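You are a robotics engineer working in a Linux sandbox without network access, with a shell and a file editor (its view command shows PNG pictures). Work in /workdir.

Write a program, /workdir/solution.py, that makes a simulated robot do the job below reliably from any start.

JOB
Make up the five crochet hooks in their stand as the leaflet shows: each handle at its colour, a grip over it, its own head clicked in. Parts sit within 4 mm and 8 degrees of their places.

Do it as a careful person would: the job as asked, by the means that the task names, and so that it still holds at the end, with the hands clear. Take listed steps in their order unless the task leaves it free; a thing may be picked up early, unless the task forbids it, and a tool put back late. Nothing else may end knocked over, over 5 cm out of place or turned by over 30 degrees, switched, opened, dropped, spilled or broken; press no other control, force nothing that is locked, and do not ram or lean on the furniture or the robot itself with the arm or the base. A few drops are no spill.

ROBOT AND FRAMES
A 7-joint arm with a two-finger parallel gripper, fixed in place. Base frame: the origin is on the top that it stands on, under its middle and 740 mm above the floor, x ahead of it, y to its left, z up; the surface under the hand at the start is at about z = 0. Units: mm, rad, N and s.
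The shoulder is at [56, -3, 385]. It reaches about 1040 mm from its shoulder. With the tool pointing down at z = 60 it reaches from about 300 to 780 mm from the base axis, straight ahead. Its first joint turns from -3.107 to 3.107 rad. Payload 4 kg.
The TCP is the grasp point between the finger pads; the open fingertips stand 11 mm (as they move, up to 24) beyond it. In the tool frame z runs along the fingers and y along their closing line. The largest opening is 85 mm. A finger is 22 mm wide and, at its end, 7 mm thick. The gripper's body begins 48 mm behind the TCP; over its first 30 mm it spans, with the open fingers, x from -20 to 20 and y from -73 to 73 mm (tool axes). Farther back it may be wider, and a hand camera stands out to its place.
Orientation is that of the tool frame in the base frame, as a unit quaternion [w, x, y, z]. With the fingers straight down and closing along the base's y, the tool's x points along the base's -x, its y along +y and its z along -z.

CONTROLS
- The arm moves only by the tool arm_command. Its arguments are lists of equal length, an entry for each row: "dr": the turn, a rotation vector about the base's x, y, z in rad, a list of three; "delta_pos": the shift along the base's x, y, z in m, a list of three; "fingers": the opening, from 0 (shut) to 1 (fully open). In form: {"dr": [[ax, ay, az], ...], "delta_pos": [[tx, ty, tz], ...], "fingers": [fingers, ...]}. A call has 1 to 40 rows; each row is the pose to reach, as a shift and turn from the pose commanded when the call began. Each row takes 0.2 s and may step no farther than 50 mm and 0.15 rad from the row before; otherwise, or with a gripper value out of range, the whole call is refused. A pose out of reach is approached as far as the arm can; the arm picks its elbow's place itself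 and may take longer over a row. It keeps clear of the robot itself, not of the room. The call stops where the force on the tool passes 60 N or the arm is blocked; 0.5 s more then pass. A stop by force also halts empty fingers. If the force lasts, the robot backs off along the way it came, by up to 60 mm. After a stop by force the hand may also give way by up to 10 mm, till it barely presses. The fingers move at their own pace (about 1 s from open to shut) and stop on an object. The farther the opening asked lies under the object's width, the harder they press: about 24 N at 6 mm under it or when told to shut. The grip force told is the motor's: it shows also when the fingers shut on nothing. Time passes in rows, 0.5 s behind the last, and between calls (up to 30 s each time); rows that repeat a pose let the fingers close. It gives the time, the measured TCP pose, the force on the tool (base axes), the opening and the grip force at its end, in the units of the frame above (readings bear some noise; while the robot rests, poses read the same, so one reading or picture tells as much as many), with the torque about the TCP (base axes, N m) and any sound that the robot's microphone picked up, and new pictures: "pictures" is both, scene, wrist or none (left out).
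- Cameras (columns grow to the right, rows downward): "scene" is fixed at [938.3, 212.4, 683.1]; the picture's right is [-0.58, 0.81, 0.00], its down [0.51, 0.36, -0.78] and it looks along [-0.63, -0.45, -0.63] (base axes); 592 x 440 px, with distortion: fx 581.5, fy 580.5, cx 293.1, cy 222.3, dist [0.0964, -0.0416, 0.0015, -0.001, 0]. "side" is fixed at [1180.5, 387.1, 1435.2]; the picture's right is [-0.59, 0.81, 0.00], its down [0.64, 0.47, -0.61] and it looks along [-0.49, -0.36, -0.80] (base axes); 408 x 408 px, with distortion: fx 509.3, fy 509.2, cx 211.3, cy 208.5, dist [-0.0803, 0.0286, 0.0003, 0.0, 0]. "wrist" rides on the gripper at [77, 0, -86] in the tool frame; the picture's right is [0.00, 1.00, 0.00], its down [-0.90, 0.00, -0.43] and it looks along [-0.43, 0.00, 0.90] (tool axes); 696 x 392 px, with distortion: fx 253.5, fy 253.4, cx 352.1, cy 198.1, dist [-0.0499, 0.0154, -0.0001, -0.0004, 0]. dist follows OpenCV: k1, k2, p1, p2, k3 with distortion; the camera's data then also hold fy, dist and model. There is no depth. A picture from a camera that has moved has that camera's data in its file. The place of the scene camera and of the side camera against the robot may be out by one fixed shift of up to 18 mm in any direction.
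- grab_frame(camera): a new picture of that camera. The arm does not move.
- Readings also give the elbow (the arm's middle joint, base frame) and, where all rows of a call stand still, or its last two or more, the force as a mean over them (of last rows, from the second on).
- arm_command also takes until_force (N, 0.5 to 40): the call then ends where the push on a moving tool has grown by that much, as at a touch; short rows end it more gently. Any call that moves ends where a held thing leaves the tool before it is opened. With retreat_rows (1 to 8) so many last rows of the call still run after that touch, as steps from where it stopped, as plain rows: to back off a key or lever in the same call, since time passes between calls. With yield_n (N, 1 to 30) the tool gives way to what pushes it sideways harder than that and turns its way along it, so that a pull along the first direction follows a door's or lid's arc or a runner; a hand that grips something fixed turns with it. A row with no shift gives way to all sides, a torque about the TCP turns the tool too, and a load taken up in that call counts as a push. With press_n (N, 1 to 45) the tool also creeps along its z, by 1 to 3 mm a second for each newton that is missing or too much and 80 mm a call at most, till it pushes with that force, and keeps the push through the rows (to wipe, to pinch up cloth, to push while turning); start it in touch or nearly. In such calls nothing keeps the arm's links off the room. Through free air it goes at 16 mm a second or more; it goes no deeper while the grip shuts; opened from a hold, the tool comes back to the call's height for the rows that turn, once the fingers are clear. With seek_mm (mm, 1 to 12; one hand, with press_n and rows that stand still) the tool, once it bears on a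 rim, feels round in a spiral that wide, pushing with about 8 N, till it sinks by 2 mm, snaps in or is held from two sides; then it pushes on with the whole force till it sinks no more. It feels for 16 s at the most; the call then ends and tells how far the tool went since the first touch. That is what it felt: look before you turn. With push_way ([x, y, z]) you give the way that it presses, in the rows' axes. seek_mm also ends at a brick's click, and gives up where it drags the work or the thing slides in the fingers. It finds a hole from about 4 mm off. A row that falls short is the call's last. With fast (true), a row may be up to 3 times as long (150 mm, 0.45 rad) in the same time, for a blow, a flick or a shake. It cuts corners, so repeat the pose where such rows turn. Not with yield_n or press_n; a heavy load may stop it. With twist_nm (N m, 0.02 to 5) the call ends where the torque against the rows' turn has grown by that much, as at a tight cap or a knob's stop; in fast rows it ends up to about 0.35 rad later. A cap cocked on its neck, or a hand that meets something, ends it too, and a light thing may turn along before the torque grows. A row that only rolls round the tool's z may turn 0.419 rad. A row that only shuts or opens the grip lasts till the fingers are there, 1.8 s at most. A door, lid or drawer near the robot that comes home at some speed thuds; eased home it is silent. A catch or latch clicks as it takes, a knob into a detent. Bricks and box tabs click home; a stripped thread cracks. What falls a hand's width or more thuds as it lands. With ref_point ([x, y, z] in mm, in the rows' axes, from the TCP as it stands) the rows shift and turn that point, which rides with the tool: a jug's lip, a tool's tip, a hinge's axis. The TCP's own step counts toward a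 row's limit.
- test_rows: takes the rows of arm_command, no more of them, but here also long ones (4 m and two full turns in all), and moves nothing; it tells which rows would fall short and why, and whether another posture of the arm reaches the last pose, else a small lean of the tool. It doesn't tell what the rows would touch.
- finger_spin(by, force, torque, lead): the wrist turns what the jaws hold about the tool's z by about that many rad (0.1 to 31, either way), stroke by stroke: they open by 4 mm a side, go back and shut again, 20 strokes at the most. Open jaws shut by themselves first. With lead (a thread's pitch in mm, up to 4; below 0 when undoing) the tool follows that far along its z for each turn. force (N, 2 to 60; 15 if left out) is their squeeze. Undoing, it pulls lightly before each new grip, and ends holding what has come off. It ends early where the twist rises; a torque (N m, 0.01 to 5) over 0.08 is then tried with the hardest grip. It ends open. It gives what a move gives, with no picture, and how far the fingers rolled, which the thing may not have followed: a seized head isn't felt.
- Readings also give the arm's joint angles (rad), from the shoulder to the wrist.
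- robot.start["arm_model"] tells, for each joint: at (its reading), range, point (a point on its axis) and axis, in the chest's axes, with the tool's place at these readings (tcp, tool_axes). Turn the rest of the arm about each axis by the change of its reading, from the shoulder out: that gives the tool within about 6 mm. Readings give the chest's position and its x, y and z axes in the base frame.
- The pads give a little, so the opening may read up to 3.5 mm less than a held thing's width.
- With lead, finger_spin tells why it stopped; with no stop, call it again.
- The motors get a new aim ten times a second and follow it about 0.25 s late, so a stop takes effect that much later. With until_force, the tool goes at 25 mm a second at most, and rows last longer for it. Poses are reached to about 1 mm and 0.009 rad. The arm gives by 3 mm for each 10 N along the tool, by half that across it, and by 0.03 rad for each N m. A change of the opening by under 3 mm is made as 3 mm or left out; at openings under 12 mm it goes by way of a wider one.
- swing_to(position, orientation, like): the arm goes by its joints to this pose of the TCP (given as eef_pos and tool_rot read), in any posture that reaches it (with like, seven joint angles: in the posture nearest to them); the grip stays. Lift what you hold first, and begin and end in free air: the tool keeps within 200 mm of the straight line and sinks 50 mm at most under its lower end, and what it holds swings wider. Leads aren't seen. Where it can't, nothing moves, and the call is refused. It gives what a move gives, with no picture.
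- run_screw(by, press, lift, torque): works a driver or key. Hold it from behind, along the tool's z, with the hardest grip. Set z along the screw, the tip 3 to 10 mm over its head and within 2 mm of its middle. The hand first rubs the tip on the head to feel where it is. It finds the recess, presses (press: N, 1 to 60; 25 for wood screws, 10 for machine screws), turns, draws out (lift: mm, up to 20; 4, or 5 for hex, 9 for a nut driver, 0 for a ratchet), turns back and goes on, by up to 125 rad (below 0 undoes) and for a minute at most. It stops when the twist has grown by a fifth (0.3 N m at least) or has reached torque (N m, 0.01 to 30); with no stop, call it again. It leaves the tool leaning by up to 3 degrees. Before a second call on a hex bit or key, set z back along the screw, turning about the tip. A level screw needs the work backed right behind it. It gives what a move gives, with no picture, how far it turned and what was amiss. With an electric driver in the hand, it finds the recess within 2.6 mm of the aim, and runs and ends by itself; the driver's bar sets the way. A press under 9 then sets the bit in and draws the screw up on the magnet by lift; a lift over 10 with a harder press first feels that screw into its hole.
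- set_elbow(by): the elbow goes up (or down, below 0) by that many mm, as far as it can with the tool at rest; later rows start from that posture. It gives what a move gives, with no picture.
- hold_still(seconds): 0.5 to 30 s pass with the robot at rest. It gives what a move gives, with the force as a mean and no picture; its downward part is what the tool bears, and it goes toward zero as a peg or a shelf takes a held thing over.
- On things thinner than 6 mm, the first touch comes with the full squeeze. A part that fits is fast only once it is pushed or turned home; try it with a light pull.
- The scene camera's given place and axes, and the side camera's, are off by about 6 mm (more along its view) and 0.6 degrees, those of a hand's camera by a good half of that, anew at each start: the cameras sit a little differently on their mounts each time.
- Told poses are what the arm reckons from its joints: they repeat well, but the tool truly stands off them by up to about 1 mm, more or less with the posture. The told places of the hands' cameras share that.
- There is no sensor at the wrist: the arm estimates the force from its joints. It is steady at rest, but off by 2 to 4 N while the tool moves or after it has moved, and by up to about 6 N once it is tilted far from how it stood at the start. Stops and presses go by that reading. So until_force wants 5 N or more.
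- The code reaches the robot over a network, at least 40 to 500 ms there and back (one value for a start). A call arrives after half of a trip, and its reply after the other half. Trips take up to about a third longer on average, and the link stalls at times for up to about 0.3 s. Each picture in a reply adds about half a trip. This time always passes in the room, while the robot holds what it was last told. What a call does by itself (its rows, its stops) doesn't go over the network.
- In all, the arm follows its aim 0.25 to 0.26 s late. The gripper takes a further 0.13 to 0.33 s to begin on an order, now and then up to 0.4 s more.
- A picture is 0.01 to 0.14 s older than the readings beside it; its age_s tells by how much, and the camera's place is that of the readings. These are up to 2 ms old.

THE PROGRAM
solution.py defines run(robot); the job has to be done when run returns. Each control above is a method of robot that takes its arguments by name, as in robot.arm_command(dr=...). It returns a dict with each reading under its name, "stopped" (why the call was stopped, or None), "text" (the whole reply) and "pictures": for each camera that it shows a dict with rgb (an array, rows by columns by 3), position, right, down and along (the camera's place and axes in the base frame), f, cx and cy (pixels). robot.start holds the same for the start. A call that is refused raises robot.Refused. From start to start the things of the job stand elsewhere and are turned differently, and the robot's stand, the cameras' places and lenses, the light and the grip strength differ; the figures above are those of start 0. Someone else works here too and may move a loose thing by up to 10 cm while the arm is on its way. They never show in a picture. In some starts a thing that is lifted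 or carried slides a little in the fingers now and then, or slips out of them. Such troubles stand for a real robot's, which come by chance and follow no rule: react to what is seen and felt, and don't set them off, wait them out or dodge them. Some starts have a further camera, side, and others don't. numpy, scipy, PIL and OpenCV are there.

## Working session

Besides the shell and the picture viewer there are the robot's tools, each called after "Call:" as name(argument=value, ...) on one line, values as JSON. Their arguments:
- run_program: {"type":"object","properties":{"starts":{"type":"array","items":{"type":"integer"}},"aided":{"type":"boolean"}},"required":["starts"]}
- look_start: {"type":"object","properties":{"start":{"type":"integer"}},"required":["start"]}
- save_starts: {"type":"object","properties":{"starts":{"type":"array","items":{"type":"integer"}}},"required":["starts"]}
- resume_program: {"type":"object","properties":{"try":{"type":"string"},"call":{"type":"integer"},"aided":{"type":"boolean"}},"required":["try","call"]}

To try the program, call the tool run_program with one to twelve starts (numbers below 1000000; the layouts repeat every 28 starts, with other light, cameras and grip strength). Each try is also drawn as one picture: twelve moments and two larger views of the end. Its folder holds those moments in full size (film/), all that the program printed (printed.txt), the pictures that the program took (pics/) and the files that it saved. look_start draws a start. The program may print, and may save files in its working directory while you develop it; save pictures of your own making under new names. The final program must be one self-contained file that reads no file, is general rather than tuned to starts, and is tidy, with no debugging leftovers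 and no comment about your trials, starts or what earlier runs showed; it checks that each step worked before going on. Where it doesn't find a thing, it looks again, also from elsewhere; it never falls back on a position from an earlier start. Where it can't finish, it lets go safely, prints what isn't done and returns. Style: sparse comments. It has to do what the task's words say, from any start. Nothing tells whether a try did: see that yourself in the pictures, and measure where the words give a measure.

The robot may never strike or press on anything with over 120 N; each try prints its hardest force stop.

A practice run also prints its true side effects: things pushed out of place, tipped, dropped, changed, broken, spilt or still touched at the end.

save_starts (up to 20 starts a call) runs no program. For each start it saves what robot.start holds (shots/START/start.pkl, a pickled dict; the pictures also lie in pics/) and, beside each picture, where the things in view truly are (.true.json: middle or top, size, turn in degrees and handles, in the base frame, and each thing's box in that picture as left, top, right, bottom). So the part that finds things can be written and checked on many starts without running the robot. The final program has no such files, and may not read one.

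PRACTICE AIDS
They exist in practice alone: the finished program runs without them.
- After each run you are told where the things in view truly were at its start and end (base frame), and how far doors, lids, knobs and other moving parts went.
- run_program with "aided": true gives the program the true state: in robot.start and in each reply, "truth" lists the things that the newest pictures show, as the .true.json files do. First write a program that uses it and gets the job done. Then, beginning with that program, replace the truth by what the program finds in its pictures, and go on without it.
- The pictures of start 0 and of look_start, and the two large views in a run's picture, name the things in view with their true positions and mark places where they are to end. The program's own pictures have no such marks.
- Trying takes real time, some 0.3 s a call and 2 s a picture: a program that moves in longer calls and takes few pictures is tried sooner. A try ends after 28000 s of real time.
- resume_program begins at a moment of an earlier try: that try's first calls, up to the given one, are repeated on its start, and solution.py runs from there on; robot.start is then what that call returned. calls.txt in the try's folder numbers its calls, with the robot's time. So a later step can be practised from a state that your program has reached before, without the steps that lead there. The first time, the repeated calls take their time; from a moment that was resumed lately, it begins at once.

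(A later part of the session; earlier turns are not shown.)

```bash
cd /workdir && cat src/d_job.py | sed -n 420,780p
```

```text
            if arm.gap < part.width + 1 or arm.reply["gripper_force"] > 2:
                break
            arm.fingers(opening - 3)
        if arm.gap > part.width + (6 if part.kind == "handle" else 2):
            arm.fingers(opening)
            raise Trouble(f"the fingers did not close well on {part}")
        self.loose = [other for other in self.loose if other in others]
        self.held, self.taken_at, arm.lost_at = self.in_hand(found, p, frame), (p, frame), None
        self.check_grasp()

    def lift(self):
        self.arm.move(self.arm.p + 25 * UP, step=8)
        self.arm.move(self.arm.p + 95 * UP)
        self.check_grasp()

    def holding(self):
        if self.held.kind == "grip":
            return self.arm.reply["gripper_force"] > 1.2 or self.arm.gap > KINDS["grip"]["hold"] + 0.6
        return self.arm.gap > self.held.width - 5

    def check_grasp(self):
        if not self.holding():
            part, self.held = self.held, None
            raise Trouble(f"{part} is not in the hand")

    # ---- fitting a part

    def see_held(self, views):
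        """Follows the held part where it has slid in the fingers; tells how far up that was."""
        self.check_grasp()
        slid = slide(self.held, views)
        # A head that is taken to hang lower than it does would not be felt to miss its hole.
        if self.held.kind == "head" and slid < 0:
            slid = min(slid + 4, 0)
        self.held = self.held.moved(slid * self.held.axis)
        return slid

    def see_stand(self, view):
        """Follows a small shift of the stand in a near picture; tells whether it can be where it was."""
        hidden = self.hidden(view, self.parts())
        pose, share = fit_stand([view], self.stand, [hidden])
        in_sight, agreeing = labels_seen(view, pose, hidden)
        log("stand", "labels %.2f share %.2f sight %.2f" % (agreeing, share, in_sight), (pose - self.stand) * (1, 1, 57.3))  # DEV
        if in_sight < 0.15:
            return True
        if share < 0.5 or agreeing < 0.35 or abs(carry(pose, HOLES) - carry(self.stand, HOLES)).max() > 4:
            return False
        self.stand = pose
        return True

    def see_seat(self, view, kind, k):
        """Where the part's foot has to go, from the handle that takes it; or None."""
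        seat, handle = self.in_hook(kind, k).foot, self.in_hook("handle", k)
        if kind == "handle":
            return seat
        others = self.parts(seat)
        if kind == "grip":
            handle = self.close_in(handle, view, others, 4.5)
        else:
            grip = self.close_in(self.in_hook("grip", k), view, others, 4.5)
            top = handle.point(handle.top) if grip is None else grip.point(grip.top)
            guess = Part("handle", handle.colour, at(top, handle.foot[2]), sunk=84)
            mask = self.hidden(view, others, top)
            handle, share = fit_part(guess, [view], [mask], (1.5, 1.5, 0.1, 0.001, 0.001))
            log("top share %.2f" % share, handle.point(86) - top)  # DEV
            show(self, view, handle, mask)  # DEV
            handle = handle if share > 0.3 else grip and guess
        log("handle top at", handle and handle.point(86) - seat)  # DEV
        return handle and at(handle.point(handle.top), seat[2])

    def viewpoint(self, mouth, frame):
        """A place near the opening from which the held part doesn't hide it."""
        ring, over = circle(0, 9)[:, 0] + mouth, mouth - frame @ self.held.foot
        ahead = unit(np.cross(frame[:, 1], UP))
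        room, balls, best = self.room(mouth), self.balls(self.arm.gap), []
        for rise, aside in grid((24, 36, 50), (0, 15, -15, 30, -30, 45, -45)):
            p = over + rise * UP + aside * ahead
            view = self.view.imagined(p, frame, self.fix, self.arm.gap)
            covered = sample(self.hidden(view, []), view.project(ring), 1.0).mean()
            tight = room.clearance(balls, p, frame) < 6 or np.isinf(self.arm.strain(p[None], frame[None], [0])[0])
            best.append((100 * covered + 0.3 * rise + 0.4 * abs(aside) + 1000 * tight, len(best), p))
        return min(best)[2]

    def line_up(self, k):
        """Brings the held part over its place and measures both; gives the TCP's pose with the part seated."""
        arm, kind = self.arm, self.held.kind
        for just_seen in (False, True):
            frames, costs = self.placings(self.held, k)
            if np.isinf(costs.min()):
                raise Trouble(f"there is no way to fit {self.held} as it is held")
            frame = frames[np.argmin(costs + 0.15 * (3 - np.sum(frames * arm.frame, (1, 2))))]
            mouth = self.in_hook(kind, k).point(KINDS[kind]["depth"])
            near = self.viewpoint(mouth, frame)
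            high = at(near, max(near[2] + 20, 125 - (frame @ self.held.foot)[2]))
            if level_distance(arm.p, near) > 55 or np.sum(frame * arm.frame) < 2.9:
                arm.travel(high, frame, self.room(), self.balls(arm.gap))
            self.check_grasp()
            if self.see_stand(self.look(at(high, max(high[2], arm.p[2])), frame)) or just_seen:
                break
            self.find_stand_again()
        first, view = self.view, self.look(near)
        self.see_held([first, view])
        self.see_stand(view)
        seat = self.see_seat(view, kind, k)
        if seat is None:
            raise Trouble(f"the {COLOURS[k]} handle is not in its place")
        frame = upright(UP, frame[:, 1]) @ self.held.frame.T
        return seat - frame @ self.held.foot, frame

    def push(self, p, force):
        """Goes down to p; tells how far the tool stays above it."""
        self.arm.move(p, step=2, rest=2, until_force=force)
        return self.arm.here[2] - p[2]

    def insert(self, p, frame):
        """One try to put the held part in, with the TCP at p; tells whether it went in."""
        arm, kind = self.arm, self.held.kind
        depth = KINDS[kind]["depth"]
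        arm.move(at(p, max(arm.p[2], p[2] + depth + 5)), frame)
        if arm.move(p + (depth + 5) * UP, rest=1, until_force=10):
            return False
        lag = self.push(p + (depth - dict(handle=6, grip=7, head=4)[kind]) * UP, 12)
        log("ENTER", kind, "lag %.1f" % lag)  # DEV
        if lag > dict(handle=2.7, grip=1.6, head=1.7)[kind] and not self.clicked():
            return False
        if kind == "head":
            self.click(p)
            return True
        # A grip that has missed is pushed up through the light hold without much force.
        if kind == "grip" and self.see_held([self.look()]) > 3.5:
            return False
        short = self.push(p - 2 * UP, 14) - 2
        log("HOME", kind, "short %.1f" % short)  # DEV
        return short < depth / 2

    def clicked(self):
        return "snap" in self.arm.heard

    def click(self, p):
        """Pushes a head on until it clicks. The arm gives way upward and outward, so it is sent beyond p."""
        out = unit(at(p - self.arm.model.shoulder, 0))
        for down, inward in ((7, 0), (11, 3), (15, 4), (19, 5)):
            if not self.clicked():
                self.push(p - down * UP - inward * out, 30)
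                log("HOME head", "short %.1f" % (self.arm.here[2] - p[2]), self.arm.heard)  # DEV

    def fit(self, k):
        """Puts the part that was just taken into hook k, and lets go of it."""
        arm, kind = self.arm, self.held.kind
        part, foot = self.in_hook(kind, k), self.held.moved(arm.p, arm.frame).foot
        arm.heard = ""
        # A head whose pin is in already would pull the whole hook out if it were lifted.
        if kind == "head" and level_distance(foot, part.foot) < 4 and foot[2] < KINDS[kind]["dropped"] + 3:
            p = arm.p + (part.foot[2] - foot[2]) * UP
            self.click(p)
        else:
            self.lift()
            p = self.bring_in(k)
        arm.move(at(p, arm.here[2] + 0.5))
        self.let_go()
        if kind == "head" and not self.clicked():
            raise Trouble(f"{part} has not clicked in")
        self.fitted.add((kind, k))
        found = self.close_in(part, self.look(arm.p + 50 * UP), self.parts(part.foot), 3)
        log("FITTED", kind, k, found and found.middle - part.middle)  # DEV
        if found is None or level_distance(found.middle, part.middle) > 4:
            raise Trouble(f"{part} does not show in its place")
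        self.failed_grasps.pop()

    def bring_in(self, k):
        """Tries at and round the measured place until the held part goes in; gives the TCP's place for that."""
        arm, kind = self.arm, self.held.kind
        tries, shortfalls, rise = list(TRIES[:4] if kind == "grip" else TRIES), {}, 0
        while tries:
            aside = tries.pop(0)
            p, frame = self.line_up(k)
            p = p + upright(UP, frame[:, 1]) @ at(aside, rise)
            if self.insert(p, frame):
                return p
            self.check_grasp()
            shortfalls[aside] = arm.here[2] - p[2] - (KINDS[kind]["dropped"] - KINDS[kind]["fitted"])
            log("MISS", kind, k, aside, rise, shortfalls[aside])  # DEV
            arm.move(at(p, max(arm.here[2], p[2] + KINDS[kind]["depth"]) + 12), step=10)
            # A head that sinks much deeper at one place has met the hole there, and hangs lower than it looks.
            deepest = min(shortfalls, key=shortfalls.get)
            if kind == "head" and not rise and max(shortfalls.values()) > shortfalls[deepest] + 2.5:
                tries, rise = [deepest] + tries, shortfalls[deepest]
        raise Trouble(f"{self.held} does not go into its place")

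    def let_go(self):
        self.arm.fingers(self.held.width + 11)
        self.held = None
        self.arm.move(self.arm.p + 20 * UP, step=10)

    def put_back(self):
        """Sets what the hand holds down where it was taken, or else as low as can be where it is."""
        arm, (p, frame) = self.arm, self.taken_at
        try:
            arm.travel(p + 120 * UP, frame, self.room(), self.balls(arm.gap))
        except Trouble:
            way = arm.p - np.arange(0, arm.p[2] + 100, 2)[:, None] * UP
            p = way[np.argmax(self.room().clearance(self.balls(arm.gap), way, arm.frame) < 2)]
        arm.move(p, rest=1, until_force=8)
        self.let_go()
        arm.move(arm.p + 100 * UP)

    def back_off(self):
        arm = self.arm
        if self.held is not None and not self.holding():
            self.held = None
        if self.held is None and arm.opening < 20:
            arm.fingers(max(arm.gap + 10, 20))
        arm.move(at(arm.p, max(arm.p[2], min(arm.p[2] + 130, 260))), step=20)
        if self.held is not None:
            self.put_back()

    # ---- freeing a part that can't be taken as it lies

    def set_aside(self, ways, k):
        """Takes a part in any way and lays it down in the open, to be taken anew; tells where."""
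        self.take(ways)
        self.lift()
        arm, room, options = self.arm, self.room(), []
        spots = carry(self.stand, grid(span(260, 20), span(100, 20), [15]))
        scope = np.minimum(room.clearance(POINT, spots, floor=-100), 70) - 0.1 * abs(np.hypot(*spots.T[:2]) - 500)
        for _ in range(4):
            spot = spots[scope.argmax()]
            scope[np.linalg.norm(spots - spot, axis=1) < 70] = -np.inf
            for frame in about(2, np.arange(0, 2 * np.pi, np.pi / 6)) @ arm.frame:
                part = self.held.moved(np.zeros(3), frame)
                part = part.moved(at(spot - part.middle, 0.5 - np.min(part.balls() @ (0, 0, 1, -1))))
                p = self.grasp_point(part, frame)
                cost = self.cost(p[None], frame[None], hand_balls(arm.gap, 11), room, (0, 60, 120))[0]
                if np.isfinite(cost) and room.clearance(part.balls(), np.zeros(3), floor=-100) > 5:
                    options += [(cost + way[0], p, frame) for way in self.grasps(part.taken_by(0), k)[:1]]
        if options:
            self.taken_at = min(options, key=lambda option: option[0])[1:]
        log("ASIDE", self.held, len(options), self.taken_at[0], min([o[0] for o in options] + [99]))  # DEV
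        self.put_back()
        return self.taken_at[0]

    def ways_out(self, part):
        """The ways along and across a lying part, each with how far it has to go to be taken; the nearest first."""
        room, balls = self.room(part.middle), part.balls()
        ways = dict(enumerate(directions(0, np.arctan2(part.axis[1], part.axis[0]) + np.arange(4) * np.pi / 2)))
        for distance in range(10, 200, 10):
            for n, way in list(ways.items()):
                if room.clearance(balls, distance * way + 2 * UP) < -2:
                    del ways[n]
                elif self.any_grasps(part.moved(distance * way)):
                    yield ways.pop(n), distance

    @staticmethod
    def shoves(part, way, distance):
        """Strokes of the shut fingertips that push a part from behind, as their starts, tool frames and shifts."""
        headings = np.arctan2(way[1], way[0]) + np.arange(4) * np.pi / 2
        heading, tilt, aside = grid(headings, span(0.84, 0.14), span(7, 3.5)).T
        frames, rear = tool_frame(heading, tilt), -part.radius
        if abs(way @ part.axis) > 0.5:
            rear = min((part.point(h) - part.middle) @ way for h in (0, BULK[part.kind][-1][1]))
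        facing = way @ frames
        back = abs(facing) @ (11, 7.5, 0) + 4 + 2 * part.radius * np.maximum(-facing[:, 2], 0) / np.cos(tilt)
        rise = 3.5 - part.radius + 11 * abs(np.sin(tilt))
        tips = part.middle + np.c_[rear - back, aside, rise] @ np.array([way, np.cross(UP, way), UP])
        return tips - tip_reach(0) * frames[..., 2], frames, np.tile(min(distance + 14, 70) * way, (len(tilt), 1))

    @staticmethod
    def rolls(part, way):
        """The like, for strokes that press on a part and roll it."""
        headings = np.arctan2(way[1], way[0]) + np.array([0, np.pi])
        heading, tilt, lead = grid(headings, span(0.42, 0.07), range(-7, 9, 3)).T
        frames = tool_frame(heading, tilt)
        down = frames[..., 2]
        ahead = unit(way - (down @ way)[:, None] * down)
        starts = part.point(20) - (part.radius + tip_reach(0)) * down - lead[:, None] * ahead
        return starts - 2.5 * UP, frames, (lead[:, None] + 10) * (way + ahead)

    def stroke(self, part):
        """The best stroke that brings a lying part nearer to the open, or None."""
        room, balls, options = self.room(part.middle), hand_balls(0), []
        for way, distance in self.ways_out(part):
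            strokes = [self.shoves(part, way, distance)]
            if abs(way @ part.axis) < 0.5:
                strokes.append(self.rolls(part, way))
            for starts, frames, shifts in strokes:
                cost = np.max([self.cost(starts + share * shifts, frames, balls, room, (0, 60))
                               for share in np.linspace(0, 1, 5)], 0)
                cost += slant(frames) + distance * (0.5 / np.linalg.norm(shifts, axis=1) + 0.03)
                n = cost.argmin()
                if np.isfinite(cost[n]):
                    options.append((cost[n], starts[n], frames[n], shifts[n]))
        return min(options, key=lambda option: option[0])[1:] if options else None

    def nudge(self, part):
        """Moves a lying part toward the open; tells about where it is then."""
        arm, stroke = self.arm, None if part.stands else self.stroke(part)
        log("ROLL", part, part.middle, part.axis, stroke and (stroke[0], stroke[2], np.degrees(np.arcsin(stroke[1][2, 0]))))  # DEV
        if stroke is None:
            raise Trouble(f"{part} can't be got at")
        start, frame, shift = stroke
        arm.opening = 0
        arm.travel(start + 100 * UP, frame, self.room(), self.balls(0))
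        if arm.move(start + 9 * UP, rest=1, until_force=12):
            raise Trouble(f"the hand met something on its way to {part}")
        self.push(start, 9)
        arm.move(arm.p + shift, step=3, rest=2, until_force=14)
        arm.move(arm.p + 100 * UP)
        self.loose.remove(part)
        return part.middle + shift / 2

    # ---- all of it

    def missing(self):
        return [(kind, k) for kind in KINDS for k in range(5) if (kind, k) not in self.fitted]

    def advance(self, kind):
        """Fits the part of a kind that is easiest to take, or else frees one; tells whether one was fitted."""
        parts = list(self.next_parts(kind))
        if not parts:
            raise Trouble(f"a {kind} is nowhere to be seen")
        options = [(ways, k) for part, k in parts if (ways := self.grasps(part, k))]
        if options:
            ways, k = min(options, key=lambda option: option[0][0][0])
            self.take(ways)
            self.fit(k)
            return True
        part, k = parts[self.setbacks % len(parts)]
        ways = self.any_grasps(part)
        place = self.set_aside(ways, k) if ways else self.nudge(part)
        self.find_fallen(self.look_at(place) or self.tour())
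        return False

    def work(self):
        self.begin()
        for _ in range(120):
            if not self.missing():
                self.look_round()
            if not self.missing() or self.setbacks >= 24:
                return
            self.arm.lost_at = None
            try:
                self.setbacks = 0 if self.advance(self.missing()[0][0]) else self.setbacks + 1
            except Trouble as trouble:
                log("TROUBLE", trouble)  # DEV
                print(f"Looking round again: {trouble}.")
                self.setbacks += 3
                near = self.arm.here if self.arm.lost_at is None else self.arm.lost_at
                self.back_off()
                self.look_round(near)


def run(robot):
    job = Job(robot)
    try:
        job.work()
    except (Trouble, robot.Refused) as trouble:
        print("Stopped:", trouble)
        job.back_off()
    for kind, k in job.missing():
        print(f"Not done: the {kind} of the {COLOURS[k]} hook.")
```

```bash
cd /workdir && grep -v "^  \. " runs/045_start202/log.txt | cut -c1-160 | awk '/GRASP the black|GRASP a grip|grip/{f=1} f' | sed -n 1,140p
```

```text
search grip black [0] True [(0.87, [566.0, 125.0, 19.0]), (0.85, [570.0, 50.0, 19.0]), (0.83, [651.0, 77.0, 19.0]), (0.83, [825.0, 500.0, 20.0]), (0.81, [924.0,
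missing []
   . 79.4 swing [569.2 361.1 208.5] [ 0.62  0.92  0.    1.05 -0.    1.17 -0.22] -> [569.3, 361.7, 208.5]  F [1.7, 0.3, 2.2] gap 0.0  q [ 0.61  0.92 -0.    1.05 
GRASP the purple handle  [569.19 361.19  58.05] cost 0.05 tilt -0 opening 27
   . 81.5 move [569.2 361.1 208.5]  -> [569.2, 360.5, 208.6]  F [3.1, 2.1, 1.9] gap 26.8  q [ 0.61  0.92 -0.    1.05  0.    1.17 -0.22]
VIEW 10
close_in the purple handle score 0.94 share 0.77 [-0.5  -0.15 -0.  ] [0.   0.06]
   . 86.0 move [568.7 361.  128.5] {'until_force': 12} -> [568.6, 361.0, 128.0]  F [-0.1, 1.0, 4.4] gap 26.8  q [ 0.61  1.02 -0.    1.12  0.    1.   -0.22]
VIEW 11
close_in the purple handle score 0.96 share 0.77 [0.13 0.28 0.01] [-0.08 -0.08]
   . 88.7 move [568.8 361.3  88.5] {'until_force': 12} -> [568.9, 360.8, 88.3]  F [-0.4, 0.2, 4.1] gap 26.8  q [ 0.61  1.08 -0.    1.13  0.    0.94 -0.22]
   . 90.0 move [568.8 361.3  88.5]  -> [569.0, 360.8, 88.5]  F [-0.4, 0.3, 4.3] gap 10.9  q [ 0.61  1.08 -0.    1.13  0.    0.94 -0.22]
   . 91.2 move [568.8 361.3  88.5]  -> [569.0, 360.8, 88.5]  F [-0.4, 0.4, 4.4] gap 10.9  q [ 0.61  1.08 -0.    1.13  0.    0.94 -0.22]
closed 10.9 22.0
   . 92.6 move [568.8 361.3 113.5]  -> [568.5, 361.0, 113.3]  F [1.1, 1.0, 1.6] gap 10.9  q [ 0.61  1.04 -0.    1.12  0.    0.98 -0.22]
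   . 93.9 move [568.8 361.3 208.5]  -> [568.7, 361.4, 208.5]  F [0.0, 0.3, 2.3] gap 10.9  q [ 0.61  0.92 -0.    1.05  0.    1.18 -0.23]
   . 96.0 swing [693.6 202.6 207.5] [0.31 1.04 0.   0.8  0.   1.31 0.08] -> [693.3, 202.6, 207.4]  F [-2.0, 3.0, 3.6] gap 10.9  q [ 0.3   1.03 -0.01  0.8   0.01
   . 97.2 move [693.6 202.6 207.5]  -> [693.3, 202.6, 207.1]  F [-1.9, 3.0, 3.6] gap 10.9  q [ 0.3   1.03 -0.01  0.8   0.01  1.31  0.08]
VIEW 12
stand labels 0.97 share 0.91 sight 0.69 [-0.08  0.09  0.  ]
   . 101.1 move [693.6 202.6 140.5] {'until_force': 12} -> [693.5, 202.6, 140.2]  F [1.3, -0.7, 4.0] gap 10.9  q [ 0.3   1.11 -0.01  0.87  0.01  1.17  0.08]
VIEW 13
slide -0.25 3.65 against 3.65
stand labels 0.97 share 0.96 sight 0.59 [ 0.04 -0.36 -0.03]
   . 102.2 move [707.4 208.1 140.5]  -> [707.0, 208.2, 140.5]  F [-0.7, 0.0, 2.5] gap 10.9  q [ 0.31  1.15 -0.01  0.76  0.01  1.23  0.08]
   . 103.8 move [707.4 208.1 121.5] {'until_force': 10} -> [707.1, 208.0, 120.7]  F [0.2, -0.7, 3.9] gap 10.9  q [ 0.31  1.18 -0.01  0.78  0.01  1.19  0.08]
   . 106.0 move [707.4 208.1 110.5] {'until_force': 12} -> [707.3, 207.8, 110.5]  F [0.4, 0.9, 3.7] gap 10.9  q [ 0.3   1.19 -0.01  0.78  0.01  1.18  0.08]
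ENTER handle lag 0.0
   . 109.0 move [707.4 208.1  92.5] {'until_force': 14} -> [707.7, 208.3, 94.4]  F [-0.7, 0.6, 4.9] gap 10.9  q [ 0.31  1.21 -0.01  0.78  0.01  1.15  0.08]
HOME handle short -0.1
   . 109.9 move [707.4 208.1  94.9]  -> [707.6, 208.3, 94.4]  F [0.3, 0.9, 2.2] gap 10.9  q [ 0.3   1.21 -0.01  0.78  0.01  1.15  0.08]
   . 111.1 move [707.4 208.1  94.9]  -> [707.6, 208.3, 94.3]  F [0.4, 0.9, 1.8] gap 21.6  q [ 0.3   1.21 -0.01  0.78  0.01  1.15  0.08]
   . 112.3 move [707.4 208.1 114.9]  -> [707.1, 207.9, 115.1]  F [-0.9, 0.1, 0.8] gap 21.6  q [ 0.3   1.18 -0.01  0.78  0.01  1.18  0.08]
   . 113.8 move [707.4 208.1 164.9]  -> [707.9, 208.3, 165.0]  F [-0.2, -0.4, 2.0] gap 21.6  q [ 0.3   1.13 -0.01  0.74  0.01  1.28  0.08]
VIEW 14
close_in the purple handle score 0.90 share 0.68 [ 0.14 -0.33 -0.01] [-0.03 -0.17]
FITTED handle 3 [ 0.14 -0.33 -0.01]
   . 119.0 swing [635.1 433.9 208.4] [ 0.65  1.12  0.    0.62 -0.    1.3   0.01] -> [635.1, 434.0, 208.1]  F [1.1, -0.8, 2.6] gap 21.6  q [ 0.65  1.12 -0.    0.
GRASP the yellow handle  [636.68 435.15  58.05] cost 0.28 tilt 6 opening 27
   . 120.5 move [635.1 433.9 208.4]  -> [635.2, 433.8, 208.1]  F [1.6, -1.2, 1.9] gap 26.8  q [ 0.64  1.12 -0.    0.62  0.    1.3   0.01]
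VIEW 15
close_in the yellow handle score 0.96 share 0.76 [-0.42  0.12 -0.01] [ 0.   -0.16]
   . 125.1 move [634.7 434.1 128.4] {'until_force': 12} -> [634.3, 433.7, 128.5]  F [0.0, 0.8, 4.4] gap 26.8  q [ 0.64  1.19 -0.    0.71  0.01  1.13  0.01]
VIEW 16
close_in the yellow handle score 0.96 share 0.83 [ 0.46 -0.12  0.01] [-0.36 -0.33]
   . 127.8 move [635.1 433.9  88.4] {'until_force': 12} -> [635.0, 434.2, 88.0]  F [0.6, 0.4, 3.4] gap 26.8  q [ 0.64  1.25 -0.    0.72  0.01  1.07  0.01]
   . 129.0 move [635.1 433.9  88.4]  -> [635.0, 434.3, 88.2]  F [0.6, 0.5, 3.7] gap 10.9  q [ 0.64  1.25 -0.    0.72  0.01  1.07  0.01]
   . 130.2 move [635.1 433.9  88.4]  -> [635.0, 434.2, 88.2]  F [0.6, 0.5, 3.8] gap 10.9  q [ 0.64  1.25 -0.    0.72  0.01  1.07  0.01]
closed 10.9 22.2
   . 131.7 move [635.1 433.9 113.4]  -> [634.8, 434.1, 113.9]  F [0.7, -0.2, 2.0] gap 10.9  q [ 0.64  1.21 -0.    0.72  0.01  1.11  0.01]
   . 132.9 move [635.1 433.9 208.4]  -> [634.9, 433.5, 207.7]  F [-0.1, 0.5, 1.4] gap 10.9  q [ 0.64  1.12 -0.01  0.62  0.01  1.3   0.01]
   . 135.4 swing [661.9 157.9 207.4] [ 0.24  0.85  0.    1.21 -0.03  0.99  0.3 ] -> [661.8, 158.1, 207.7]  F [0.0, 2.1, 2.2] gap 10.9  q [ 0.23  0.85 -0.03  1.2
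   . 136.6 move [661.9 157.9 207.4]  -> [661.9, 157.8, 207.1]  F [0.5, 2.3, 2.3] gap 10.9  q [ 0.23  0.85 -0.03  1.21 -0.    0.99  0.28]
VIEW 17
stand labels 0.97 share 0.88 sight 0.72 [ 0.32  0.42 -0.03]
   . 140.6 move [661.9 157.9 140.4] {'until_force': 12} -> [661.6, 158.2, 140.5]  F [1.9, 0.0, 2.5] gap 10.9  q [ 0.23  0.94 -0.03  1.26 -0.    0.84  0.28]
VIEW 18
slide 0.5 3.25 against 3.25
stand labels 0.97 share 0.94 sight 0.58 [-0.   -0.35  0.04]
   . 141.8 move [675.2 165.5 140.4]  -> [675.2, 165.4, 140.6]  F [-1.4, 1.0, 2.1] gap 10.9  q [ 0.23  0.97 -0.03  1.19 -0.    0.89  0.28]
   . 143.5 move [675.2 165.5 121.4] {'until_force': 10} -> [675.3, 165.5, 121.0]  F [-0.6, 0.9, 4.7] gap 10.9  q [ 0.24  1.   -0.03  1.2  -0.    0.85  0.28]
   . 145.7 move [675.2 165.5 110.4] {'until_force': 12} -> [674.8, 165.7, 110.5]  F [-1.0, 0.5, 3.4] gap 10.9  q [ 0.24  1.01 -0.03  1.2  -0.    0.83  0.28]
ENTER handle lag 0.1
   . 148.8 move [675.2 165.5  92.4] {'until_force': 14} -> [675.0, 165.7, 94.0]  F [-0.5, 0.4, 7.2] gap 10.9  q [ 0.24  1.04 -0.03  1.21 -0.    0.8   0.28]
HOME handle short -0.4
   . 149.6 move [675.2 165.5  94.5]  -> [675.0, 165.7, 94.0]  F [0.4, 0.7, 4.4] gap 10.9  q [ 0.24  1.04 -0.03  1.21 -0.    0.8   0.28]
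   . 150.8 move [675.2 165.5  94.5]  -> [675.0, 165.7, 93.9]  F [0.3, 0.6, 3.8] gap 22.1  q [ 0.24  1.04 -0.03  1.21 -0.    0.8   0.28]
   . 152.0 move [675.2 165.5 114.5]  -> [674.7, 165.3, 114.4]  F [0.0, 1.2, 0.5] gap 22.1  q [ 0.24  1.   -0.01  1.21 -0.02  0.83  0.29]
   . 153.5 move [675.2 165.5 164.5]  -> [674.8, 165.2, 164.5]  F [-0.6, 0.2, 2.6] gap 22.1  q [ 0.24  0.93 -0.01  1.18 -0.02  0.93  0.29]
VIEW 19
close_in the yellow handle score 0.91 share 0.65 [ 0.32 -0.47 -0.  ] [-0.01 -0.33]
FITTED handle 4 [ 0.32 -0.47 -0.  ]
   . 157.9 swing [534.1 320.7 208.1] [ 0.53  0.71  0.    1.53 -0.19  0.75  0.78] -> [533.4, 321.0, 209.0]  F [1.1, -0.1, 3.0] gap 22.1  q [ 0.52  0.7  -0.02  1.
GRASP the red handle  [535.55 324.29  58.05] cost 0.67 tilt 12 opening 27
   . 159.6 move [534.1 320.7 208.1]  -> [533.6, 320.8, 208.6]  F [1.1, -0.2, 2.9] gap 26.8  q [ 0.51  0.7  -0.02  1.53 -0.16  0.74  0.76]
VIEW 20
close_in the red handle score 0.96 share 0.64 [-0.08  0.05 -0.  ] [ 0.07 -0.07]
   . 164.1 move [534.  320.8 128.1] {'until_force': 12} -> [533.8, 320.9, 128.0]  F [-0.4, 1.0, 3.5] gap 26.8  q [ 0.5   0.84 -0.05  1.59 -0.17  0.56  0.78]
VIEW 21
close_in the red handle score 0.92 share 0.71 [ 0.45  0.79 -0.  ] [ 0.09 -0.15]
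   . 166.8 move [534.5 321.5  88.1] {'until_force': 12} -> [534.1, 321.2, 87.7]  F [0.0, -0.5, 3.7] gap 26.8  q [ 0.49  0.91 -0.06  1.59 -0.17  0.48  0.8 ]
   . 168.4 move [534.5 321.5  88.1]  -> [534.0, 321.1, 87.6]  F [0.0, -0.5, 3.7] gap 10.9  q [ 0.49  0.91 -0.06  1.59 -0.17  0.48  0.8 ]
   . 169.6 move [534.5 321.5  88.1]  -> [534.0, 321.1, 87.6]  F [0.0, -0.5, 3.7] gap 10.9  q [ 0.49  0.91 -0.06  1.59 -0.17  0.48  0.8 ]
closed 10.9 21.5
   . 171.1 move [534.5 321.5 113.1]  -> [534.3, 322.2, 113.3]  F [0.7, 0.8, -0.6] gap 10.9  q [ 0.49  0.87 -0.05  1.59 -0.16  0.53  0.78]
   . 172.3 move [534.5 321.5 208.1]  -> [533.7, 321.3, 208.1]  F [0.6, 1.9, 1.0] gap 10.9  q [ 0.51  0.7  -0.02  1.53 -0.16  0.74  0.76]
   . 175.6 swing [753.4 282.3 207.1] [ 0.37  1.11  0.    0.66 -0.03  1.17  0.16] -> [753.8, 282.2, 206.6]  F [-2.0, 2.4, 0.9] gap 10.9  q [ 0.38  1.11  0.02  0.
   . 176.8 move [753.4 282.3 207.1]  -> [753.6, 282.4, 206.8]  F [-2.0, 2.4, 0.9] gap 10.9  q [ 0.38  1.11  0.02  0.66 -0.06  1.17  0.17]
VIEW 22
stand labels 0.94 share 1.00 sight 0.40 [-0.26  0.69 -0.08]
   . 180.7 move [753.4 282.3 140.1] {'until_force': 12} -> [753.3, 282.4, 139.9]  F [0.8, 0.4, 2.2] gap 10.9  q [ 0.38  1.18  0.02  0.73 -0.06  1.03  0.18]
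VIEW 23
slide 1.25 3.12 against 3.03
stand labels 0.95 share 0.95 sight 0.44 [ 0.02 -0.5   0.05]
   . 181.9 move [766.1 289.9 140.1]  -> [765.4, 290.0, 140.3]  F [-0.1, -1.1, 3.1] gap 10.9  q [ 0.38  1.23  0.02  0.61 -0.06  1.1   0.17]
   . 183.5 move [766.1 289.9 121.1] {'until_force': 10} -> [765.9, 289.9, 121.2]  F [0.9, 0.6, 1.9] gap 10.9  q [ 0.38  1.25  0.02  0.62 -0.06  1.06  0.17]
   . 185.7 move [766.1 289.9 110.1] {'until_force': 12} -> [766.0, 289.8, 110.4]  F [0.3, 0.9, 2.6] gap 10.9  q [ 0.38  1.26  0.02  0.62 -0.06  1.04  0.17]
ENTER handle lag 0.3
   . 188.8 move [766.1 289.9  92.1] {'until_force': 14} -> [766.8, 290.3, 94.0]  F [-0.6, -0.2, 7.2] gap 10.9  q [ 0.38  1.29  0.02  0.62 -0.06  1.02  0.17]
HOME handle short -0.1
   . 189.6 move [766.1 289.9  94.5]  -> [766.2, 289.6, 94.5]  F [-0.5, 1.3, 3.0] gap 10.9  q [ 0.38  1.29  0.02  0.63 -0.06  1.02  0.17]
   . 190.8 move [766.1 289.9  94.5]  -> [766.2, 289.8, 94.4]  F [-0.6, 0.7, 3.1] gap 21.6  q [ 0.38  1.29  0.02  0.63 -0.06  1.02  0.17]
   . 192.0 move [766.1 289.9 114.5]  -> [765.7, 289.8, 114.1]  F [0.1, 1.2, 2.4] gap 21.6  q [ 0.38  1.26  0.02  0.62 -0.06  1.05  0.17]
   . 193.4 move [766.1 289.9 164.5]  -> [766.4, 290.0, 164.3]  F [-2.1, 1.2, 1.1] gap 21.6  q [ 0.38  1.21  0.02  0.58 -0.06  1.15  0.17]
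VIEW 24
close_in the red handle score 0.87 share 0.61 [-0.83 -0.08  0.  ] [-0.17  0.05]
FITTED handle 1 [-0.83 -0.08  0.  ]
   . 196.7 swing [667.3 469.8 208.1] [ 0.66  1.19  0.    0.48  0.    1.26 -0.  ] -> [667.0, 469.9, 208.3]  F [0.7, -0.3, 4.1] gap 21.6  q [ 0.66  1.19  0.03  0.
GRASP the blue handle  [670.4  472.28  58.05] cost 0.76 tilt 12 opening 27
   . 198.5 move [667.3 469.8 208.1]  -> [666.8, 469.7, 207.9]  F [0.7, -0.6, 3.6] gap 26.8  q [ 0.66  1.19  0.03  0.48 -0.02  1.26  0.  ]
VIEW 25
close_in the blue handle score 0.95 share 0.77 [0.21 0.19 0.  ] [-0.69 -0.6 ]
   . 203.0 move [667.4 470.  128.1] {'until_force': 12} -> [667.2, 470.1, 127.5]  F [-0.1, 1.8, 3.3] gap 26.8  q [ 0.66  1.26  0.03  0.58 -0.02  1.09  0.  ]
VIEW 26
close_in the blue handle score 0.87 share 0.84 [ 0.44  0.22 -0.04] [-0.89 -0.91]
   . 205.6 move [667.8 470.2  88.1] {'until_force': 12} -> [667.9, 470.4, 87.9]  F [-0.6, 1.0, 3.3] gap 26.8  q [ 0.66  1.31  0.02  0.59 -0.02  1.03  0.  ]
   . 207.1 move [667.8 470.2  88.1]  -> [667.8, 470.4, 87.8]  F [-0.7, 1.1, 3.3] gap 10.9  q [ 0.66  1.31  0.02  0.59 -0.02  1.03  0.  ]
   . 208.3 move [667.8 470.2  88.1]  -> [667.8, 470.4, 87.8]  F [-0.7, 1.1, 3.3] gap 10.9  q [ 0.66  1.31  0.02  0.59 -0.02  1.03  0.  ]
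closed 10.9 21.5
   . 209.7 move [667.8 470.2 113.1]  -> [668.0, 470.4, 113.0]  F [-0.4, -0.1, -0.2] gap 10.9  q [ 0.66  1.28  0.02  0.58 -0.02  1.07  0.  ]
   . 211.1 move [667.8 470.2 208.1]  -> [667.6, 470.5, 207.8]  F [-0.9, -0.1, 2.1] gap 10.9  q [ 0.66  1.19  0.02  0.47 -0.02  1.27  0.  ]
   . 213.7 swing [725.4 237.1 207.2] [ 0.3   1.01  0.    0.88 -0.1   1.09  0.52] -> [725.1, 237.5, 207.6]  F [0.2, 0.8, 3.2] gap 10.9  q [ 0.29  1.01 -0.03  0.8
   . 214.9 move [725.4 237.1 207.2]  -> [725.0, 237.6, 207.1]  F [0.1, 0.5, 2.6] gap 10.9  q [ 0.3   1.01 -0.03  0.88 -0.07  1.09  0.5 ]
VIEW 27
stand labels 0.96 share 0.94 sight 0.66 [ 0.2  0.2 -0. ]
   . 218.8 move [725.4 237.1 140.2] {'until_force': 12} -> [725.1, 236.9, 140.2]  F [-0.4, 0.6, 3.7] gap 10.9  q [ 0.3   1.08 -0.01  0.94 -0.1   0.95  0.53]
VIEW 28
slide 4.5 1.95 against 1.73
stand labels 0.97 share 0.96 sight 0.71 [-0.07 -0.11  0.03]
   . 219.9 move [736.1 247.8 140.2]  -> [736.1, 248.4, 140.4]  F [-1.2, 0.3, 0.1] gap 10.9  q [ 0.31  1.12 -0.    0.85 -0.1   1.    0.51]
   . 221.4 move [736.1 247.8 121.2] {'until_force': 10} -> [735.7, 247.5, 121.1]  F [0.0, 0.3, 3.3] gap 10.9  q [ 0.31  1.14 -0.    0.87 -0.1   0.96  0.52]
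   . 223.7 move [736.1 247.8 110.2] {'until_force': 12} -> [736.4, 248.3, 109.8]  F [1.7, 2.4, 3.5] gap 10.9  q [ 0.31  1.16 -0.01  0.87 -0.1   0.94  0.52]
ENTER handle lag -0.4
   . 226.7 move [736.1 247.8  92.2] {'until_force': 14} -> [736.3, 248.1, 93.5]  F [-0.8, 1.5, 7.0] gap 10.9  q [ 0.31  1.18 -0.01  0.87 -0.1   0.92  0.52]
HOME handle short -0.7
   . 227.5 move [736.1 247.8  94. ]  -> [736.2, 248.1, 93.6]  F [-0.2, 1.6, 5.2] gap 10.9  q [ 0.31  1.18 -0.01  0.87 -0.1   0.92  0.52]
   . 228.8 move [736.1 247.8  94. ]  -> [736.1, 248.1, 93.4]  F [-0.4, 0.6, 4.1] gap 22.1  q [ 0.31  1.18 -0.01  0.87 -0.1   0.92  0.52]
   . 230.0 move [736.1 247.8 114. ]  -> [736.1, 248.0, 114.5]  F [0.4, 0.2, 1.4] gap 22.1  q [ 0.31  1.15 -0.01  0.87 -0.09  0.95  0.52]
   . 231.4 move [736.1 247.8 164. ]  -> [736.3, 247.8, 163.9]  F [0.3, 0.6, 2.6] gap 22.1  q [ 0.31  1.09 -0.01  0.84 -0.09  1.04  0.51]
VIEW 29
```

```bash
cd /workdir && awk '/VIEW 35/{f=1} /VIEW 47/{f=0} f' runs/045_start202/log.txt | sed 's/  q \[.*//' | cut -c1-170
```

```text
VIEW 35
close_in a grip score 0.92 share 0.97 [ 0.72 -0.12  0.01] [0.11 0.38]
   . 281.8 move [651.5  76.7  80.3] {'until_force': 12} -> [650.9, 77.1, 79.8]  F [-0.4, 0.2, 3.8] gap 38.0
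VIEW 36
close_in a grip score 0.95 share 0.94 [-0.36 -0.4   0.02] [0.13 0.36]
   . 284.6 move [651.1  76.3  40.3] {'until_force': 12} -> [650.7, 76.2, 40.1]  F [1.3, -0.4, 2.2] gap 38.0
   . 285.8 move [651.1  76.3  40.3]  -> [650.8, 76.2, 40.3]  F [1.3, -0.1, 2.4] gap 20.0
   . 287.1 move [651.1  76.3  40.3]  -> [650.8, 76.2, 40.3]  F [1.3, -0.1, 2.4] gap 20.0
closed 20.0 3.8
   . 288.5 move [651.1  76.3  65.3]  -> [650.7, 76.1, 65.4]  F [-0.3, 0.1, 0.0] gap 20.0
   . 289.7 move [651.1  76.3 160.3]  -> [650.7, 76.1, 160.2]  F [-0.4, -0.7, 0.7] gap 20.0
   . 291.2 swing [662.6 161.1 182.3] [ 0.26  0.94  0.    1.09 -0.    1.11  0.13] -> [662.5, 161.8, 181.8]  F [0.7, -0.9, 1.4] gap 20.0
   . 292.4 move [662.6 161.1 182.3]  -> [662.5, 161.0, 181.9]  F [-1.4, -0.9, 1.1] gap 20.0
VIEW 37
stand labels 0.97 share 0.92 sight 0.58 [ 0.   -0.15  0.  ]
   . 294.4 move [662.6 161.1 162.3] {'until_force': 12} -> [662.6, 161.1, 162.2]  F [-0.4, -0.5, 2.8] gap 20.0
VIEW 38
slide 0.5 2.90 against 2.90
stand labels 0.97 share 0.95 sight 0.56 [ 0.13 -0.36  0.  ]
close_in the yellow handle score 0.86 share 0.54 [3.52 1.95 0.02] [ 0.08 -1.08]
handle top at [ 3.57  1.36 39.71]
   . 295.8 move [680.2 167.7 162.3]  -> [680.3, 167.4, 161.8]  F [-0.9, 2.3, 2.7] gap 20.0
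   . 297.4 move [680.2 167.7 143.3] {'until_force': 10} -> [680.2, 167.8, 142.6]  F [0.1, 0.5, 3.8] gap 20.0
   . 299.8 move [680.2 167.7 131.3] {'until_force': 12} -> [680.5, 168.2, 132.5]  F [3.1, 1.4, 6.2] gap 20.8
ENTER grip lag 1.2
   . 301.1 move [680.2 167.7 131.3]  -> [680.3, 168.3, 132.4]  F [3.0, 1.4, 6.2] gap 20.8
VIEW 39
slide 12.75 2.19 against 0.00
MISS grip 4 (0, 0) 0 33.82680501832796
   . 302.2 move [680.2 167.7 150.3]  -> [680.5, 167.4, 150.5]  F [-0.2, 0.8, 1.3] gap 20.8
   . 303.9 move [663.6 158.8 169.5]  -> [663.7, 159.0, 169.5]  F [1.0, 0.4, 1.1] gap 20.8
VIEW 40
stand labels 0.97 share 0.94 sight 0.58 [-0.37 -0.18 -0.03]
   . 305.9 move [663.6 158.8 149.5] {'until_force': 12} -> [663.6, 158.9, 149.7]  F [0.4, 1.1, 3.8] gap 20.8
VIEW 41
slide 1.5 1.49 against 1.45
stand labels 0.96 share 0.91 sight 0.56 [0.18 0.22 0.04]
close_in the yellow handle score 0.93 share 0.66 [ 0.51 -0.38 -0.01] [ 0.33 -0.22]
handle top at [ 0.69 -0.5  39.69]
   . 307.1 move [677.1 165.9 149.5]  -> [677.2, 166.0, 149.9]  F [-1.0, 1.4, 2.3] gap 20.8
   . 308.8 move [677.1 165.9 130.5] {'until_force': 10} -> [678.9, 166.2, 136.3] stopped in row 2: the force on the tool changed by as much as was asked; the commanded po
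MISS grip 4 (0, 0) 0 50.476805018327966
   . 309.8 move [677.1 165.9 148.3]  -> [677.8, 165.7, 149.4]  F [0.0, 1.7, 1.9] gap 20.8
   . 311.2 move [663.4 158.9 169.5]  -> [663.9, 158.8, 170.7]  F [0.0, 1.2, 3.0] gap 20.8
VIEW 42
stand labels 0.97 share 0.91 sight 0.57 [-0.05 -0.07 -0.02]
   . 313.2 move [663.4 158.9 149.5] {'until_force': 12} -> [663.8, 158.7, 150.2]  F [-0.2, -0.1, 5.3] gap 20.8
VIEW 43
slide 5.0 1.43 against 0.00
stand labels 0.96 share 0.92 sight 0.56 [ 0.02 -0.03  0.03]
close_in the yellow handle score 0.93 share 0.62 [ 0.24 -0.52 -0.01] [ 0.25 -0.34]
handle top at [ 0.38 -0.71 39.68]
   . 314.5 move [675.1 164.6 149.5]  -> [675.6, 164.9, 150.7]  F [-0.3, 1.6, 2.4] gap 20.8
   . 316.1 move [675.1 164.6 130.5] {'until_force': 10} -> [676.7, 164.8, 135.4]  F [-0.3, -0.3, 8.0] gap 20.8
   . 318.5 move [675.1 164.6 118.5] {'until_force': 12} -> [676.3, 164.8, 121.9]  F [0.1, 1.1, 7.4] gap 20.0
ENTER grip lag 3.4
MISS grip 4 (2, 0) 0 36.07680501832796
   . 319.5 move [675.1 164.6 137.5]  -> [675.4, 164.6, 138.7]  F [-0.8, 0.4, 1.0] gap 20.0
   . 320.9 move [663.4 158.8 169.5]  -> [664.3, 158.8, 170.1]  F [0.4, -0.2, 2.1] gap 20.0
VIEW 44
stand labels 0.97 share 0.93 sight 0.57 [-0.07 -0.04 -0.09]
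   . 322.9 move [663.4 158.8 149.5] {'until_force': 12} -> [663.8, 158.8, 149.8]  F [1.2, -0.3, 3.1] gap 20.0
VIEW 45
slide 7.25 1.49 against 0.00
stand labels 0.97 share 0.91 sight 0.56 [0.19 0.03 0.07]
close_in the yellow handle score 0.90 share 0.62 [ 0.05 -0.28 -0.01] [0.16 0.09]
handle top at [ 0.14 -0.23 39.69]
   . 324.4 move [678.4 167.  149.5]  -> [679.0, 167.3, 150.8]  F [-0.4, -0.3, 3.5] gap 20.0
   . 326.0 move [678.4 167.  130.5] {'until_force': 10} -> [678.7, 167.0, 131.2]  F [1.0, 2.5, 2.5] gap 20.0
   . 328.4 move [678.4 167.  118.5] {'until_force': 12} -> [678.6, 167.2, 120.7]  F [0.5, 0.5, 6.6] gap 20.0
ENTER grip lag 2.2
MISS grip 4 (-2, 0) 0 34.87680501832796
   . 329.4 move [678.4 167.  137.5]  -> [678.7, 167.2, 138.0]  F [0.4, 0.2, 0.8] gap 20.0
TROUBLE a grip does not go into its place
   . 331.5 move [678.4 167.  260. ]  -> [678.7, 167.2, 260.4]  F [-0.3, -1.1, 0.6] gap 20.0
   . 333.3 swing [651.1  76.3 160.3] [0.13 0.91 0.   1.24 0.   0.99 0.26] -> [650.8, 76.1, 160.2]  F [0.5, 2.0, 2.3] gap 20.0
   . 338.9 move [651.1  76.3  40.3] {'until_force': 8} -> [651.2, 76.3, 39.7]  F [0.4, 1.4, 3.0] gap 20.0
   . 340.3 move [651.1  76.3  40.3]  -> [651.2, 76.2, 39.8]  F [0.4, 1.4, 3.1] gap 32.8
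   . 341.5 move [651.1  76.3  60.3]  -> [650.8, 75.8, 60.3]  F [0.4, -0.2, 3.6] gap 32.8
   . 342.8 move [651.1  76.3 160.3]  -> [650.6, 76.1, 160.3]  F [-0.7, 1.2, 1.5] gap 32.8
   . 347.2 swing [698.  234.9 310. ] [ 0.35  1.06  0.    0.42 -0.    1.66 -0.99] -> [697.7, 235.1, 309.4]  F [0.6, -1.2, 3.0] gap 32.8
   . 349.0 move [698.  234.9 310. ]  -> [697.7, 234.9, 309.4]  F [0.6, -1.3, 2.9] gap 0.0
VIEW 46
   . 350.6 swing [629.1 371.9 310. ] [ 0.58  1.06  0.    0.42 -0.    1.66 -1.22] -> [629.0, 372.1, 310.2]  F [0.7, -0.1, 1.7] gap 0.0
   . 351.8 move [629.1 371.9 310. ]  -> [629.1, 372.0, 310.1]  F [0.8, -0.4, 1.5] gap 0.0
```

```bash
cd /workdir && awk '/VIEW 35/{f=1} /VIEW 47/{f=0} f' runs/045_start230/log.txt | sed 's/  q \[.*//' | cut -c1-170 | head -60
```

```text
VIEW 35
close_in a grip score 0.94 share 1.00 [ 0.21 -0.05  0.01] [0.09 0.56]
   . 281.1 move [650.8  75.4  80.3] {'until_force': 12} -> [650.7, 75.6, 79.6]  F [0.5, -0.6, 0.7] gap 37.7
VIEW 36
close_in a grip score 0.90 share 0.91 [ 0.1   0.07 -0.  ] [0.13 0.51]
   . 283.8 move [650.9  75.5  40.3] {'until_force': 12} -> [650.5, 75.5, 40.0]  F [1.3, 0.9, -0.3] gap 37.7
   . 285.2 move [650.9  75.5  40.3]  -> [650.5, 75.6, 39.9]  F [1.7, 0.5, -0.3] gap 19.7
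   . 286.4 move [650.9  75.5  40.3]  -> [650.5, 75.5, 39.9]  F [1.7, 0.6, -0.4] gap 19.7
closed 19.7 6.2
   . 287.8 move [650.9  75.5  65.3]  -> [651.3, 75.2, 65.4]  F [0.8, -0.1, -0.9] gap 19.7
   . 289.0 move [650.9  75.5 160.3]  -> [650.4, 75.3, 160.5]  F [1.1, -0.8, -1.1] gap 19.7
   . 290.5 swing [661.7 163.8 182.3] [ 0.27  0.95  0.    1.09  0.    1.11 -0.14] -> [661.7, 164.0, 182.7]  F [-0.4, 1.0, 0.4] gap 19.7
   . 291.7 move [661.7 163.8 182.3]  -> [661.7, 164.0, 182.6]  F [-0.6, 0.0, 0.1] gap 19.7
VIEW 37
stand labels 0.97 share 0.92 sight 0.70 [-0.17 -0.69 -0.02]
   . 293.7 move [661.7 163.8 162.3] {'until_force': 12} -> [661.6, 163.8, 162.2]  F [0.7, -0.2, -0.6] gap 19.7
VIEW 38
slide 0.25 2.11 against 2.11
stand labels 0.97 share 0.93 sight 0.69 [-0.05  0.11 -0.03]
close_in the yellow handle score 0.91 share 0.57 [4.32 0.84 0.01] [-0.26 -0.87]
handle top at [ 4.17  0.36 39.71]
   . 294.8 move [680.5 165.6 162.3]  -> [680.3, 165.7, 161.6]  F [2.8, -0.1, 0.3] gap 19.7
   . 296.4 move [680.5 165.6 143.3] {'until_force': 10} -> [680.1, 165.8, 143.0]  F [1.3, -0.8, -0.9] gap 19.7
   . 298.8 move [680.5 165.6 131.3] {'until_force': 12} -> [681.0, 166.1, 134.3]  F [0.5, 0.2, 3.5] gap 20.7
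ENTER grip lag 3.0
MISS grip 4 (0, 0) 0 35.726664762644475
   . 299.8 move [680.5 165.6 150.3]  -> [680.5, 165.6, 150.3]  F [1.0, 0.7, -0.9] gap 20.7
   . 301.3 move [661.4 163.3 182.3]  -> [661.5, 163.8, 182.0]  F [2.2, -0.7, -1.9] gap 20.7
VIEW 39
stand labels 0.97 share 0.92 sight 0.71 [ 0.18 -0.06  0.06]
   . 303.3 move [661.4 163.3 162.3] {'until_force': 12} -> [661.5, 163.6, 162.5]  F [1.3, 0.1, 0.3] gap 20.7
VIEW 40
slide 8.25 1.56 against 0.41
stand labels 0.97 share 0.93 sight 0.69 [-0.28  0.13 -0.03]
close_in the yellow handle score 0.90 share 0.66 [ 0.86  0.17 -0.  ] [-0.31  0.02]
handle top at [ 0.68  0.18 39.7 ]
   . 304.4 move [676.9 165.5 162.3]  -> [676.5, 165.4, 161.6]  F [0.1, 0.1, -0.1] gap 20.7
   . 306.0 move [676.9 165.5 143.3] {'until_force': 10} -> [676.4, 165.6, 142.9]  F [1.0, 1.0, 0.2] gap 20.7
   . 308.4 move [676.9 165.5 131.3] {'until_force': 12} -> [680.3, 166.2, 138.9]  F [0.7, -1.9, 9.2] gap 20.7
ENTER grip lag 7.6
MISS grip 4 (0, 0) 0 40.32666476264447
   . 309.4 move [676.9 165.5 150.9]  -> [676.5, 166.1, 150.8]  F [1.3, -0.2, -0.6] gap 20.7
   . 310.8 move [661.4 163.3 182.3]  -> [661.0, 163.3, 182.6]  F [0.8, 0.9, -0.2] gap 20.7
VIEW 41
stand labels 0.97 share 0.93 sight 0.70 [ 0.06 -0.08 -0.01]
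   . 312.8 move [661.4 163.3 162.3] {'until_force': 12} -> [661.5, 163.3, 162.3]  F [2.2, 0.6, 0.8] gap 20.7
VIEW 42
slide 8.25 1.51 against 0.50
stand labels 0.97 share 0.92 sight 0.69 [-0.07  0.   -0.01]
close_in the yellow handle score 0.90 share 0.53 [-0.43  1.19  0.  ] [-0.14 -0.42]
handle top at [-0.51  0.96 39.7 ]
   . 314.1 move [673.7 165.9 162.3]  -> [673.0, 166.2, 162.0]  F [0.5, -0.5, -0.8] gap 20.7
   . 315.6 move [673.7 165.9 143.3] {'until_force': 10} -> [673.8, 166.2, 143.1]  F [0.1, -1.3, 0.3] gap 20.7
   . 318.0 move [673.7 165.9 131.3] {'until_force': 12} -> [676.6, 166.6, 138.7]  F [0.8, 0.0, 11.1] gap 20.7
ENTER grip lag 7.4
MISS grip 4 (2, 0) 0 40.12666476264445
   . 319.1 move [673.7 165.9 150.7]  -> [673.9, 165.9, 150.4]  F [0.0, -0.7, -1.2] gap 20.7
   . 320.4 move [661.3 163.3 182.3]  -> [661.1, 163.5, 182.2]  F [2.0, -0.4, -0.4] gap 20.7
VIEW 43
stand labels 0.97 share 0.92 sight 0.70 [0.13 0.03 0.04]
```

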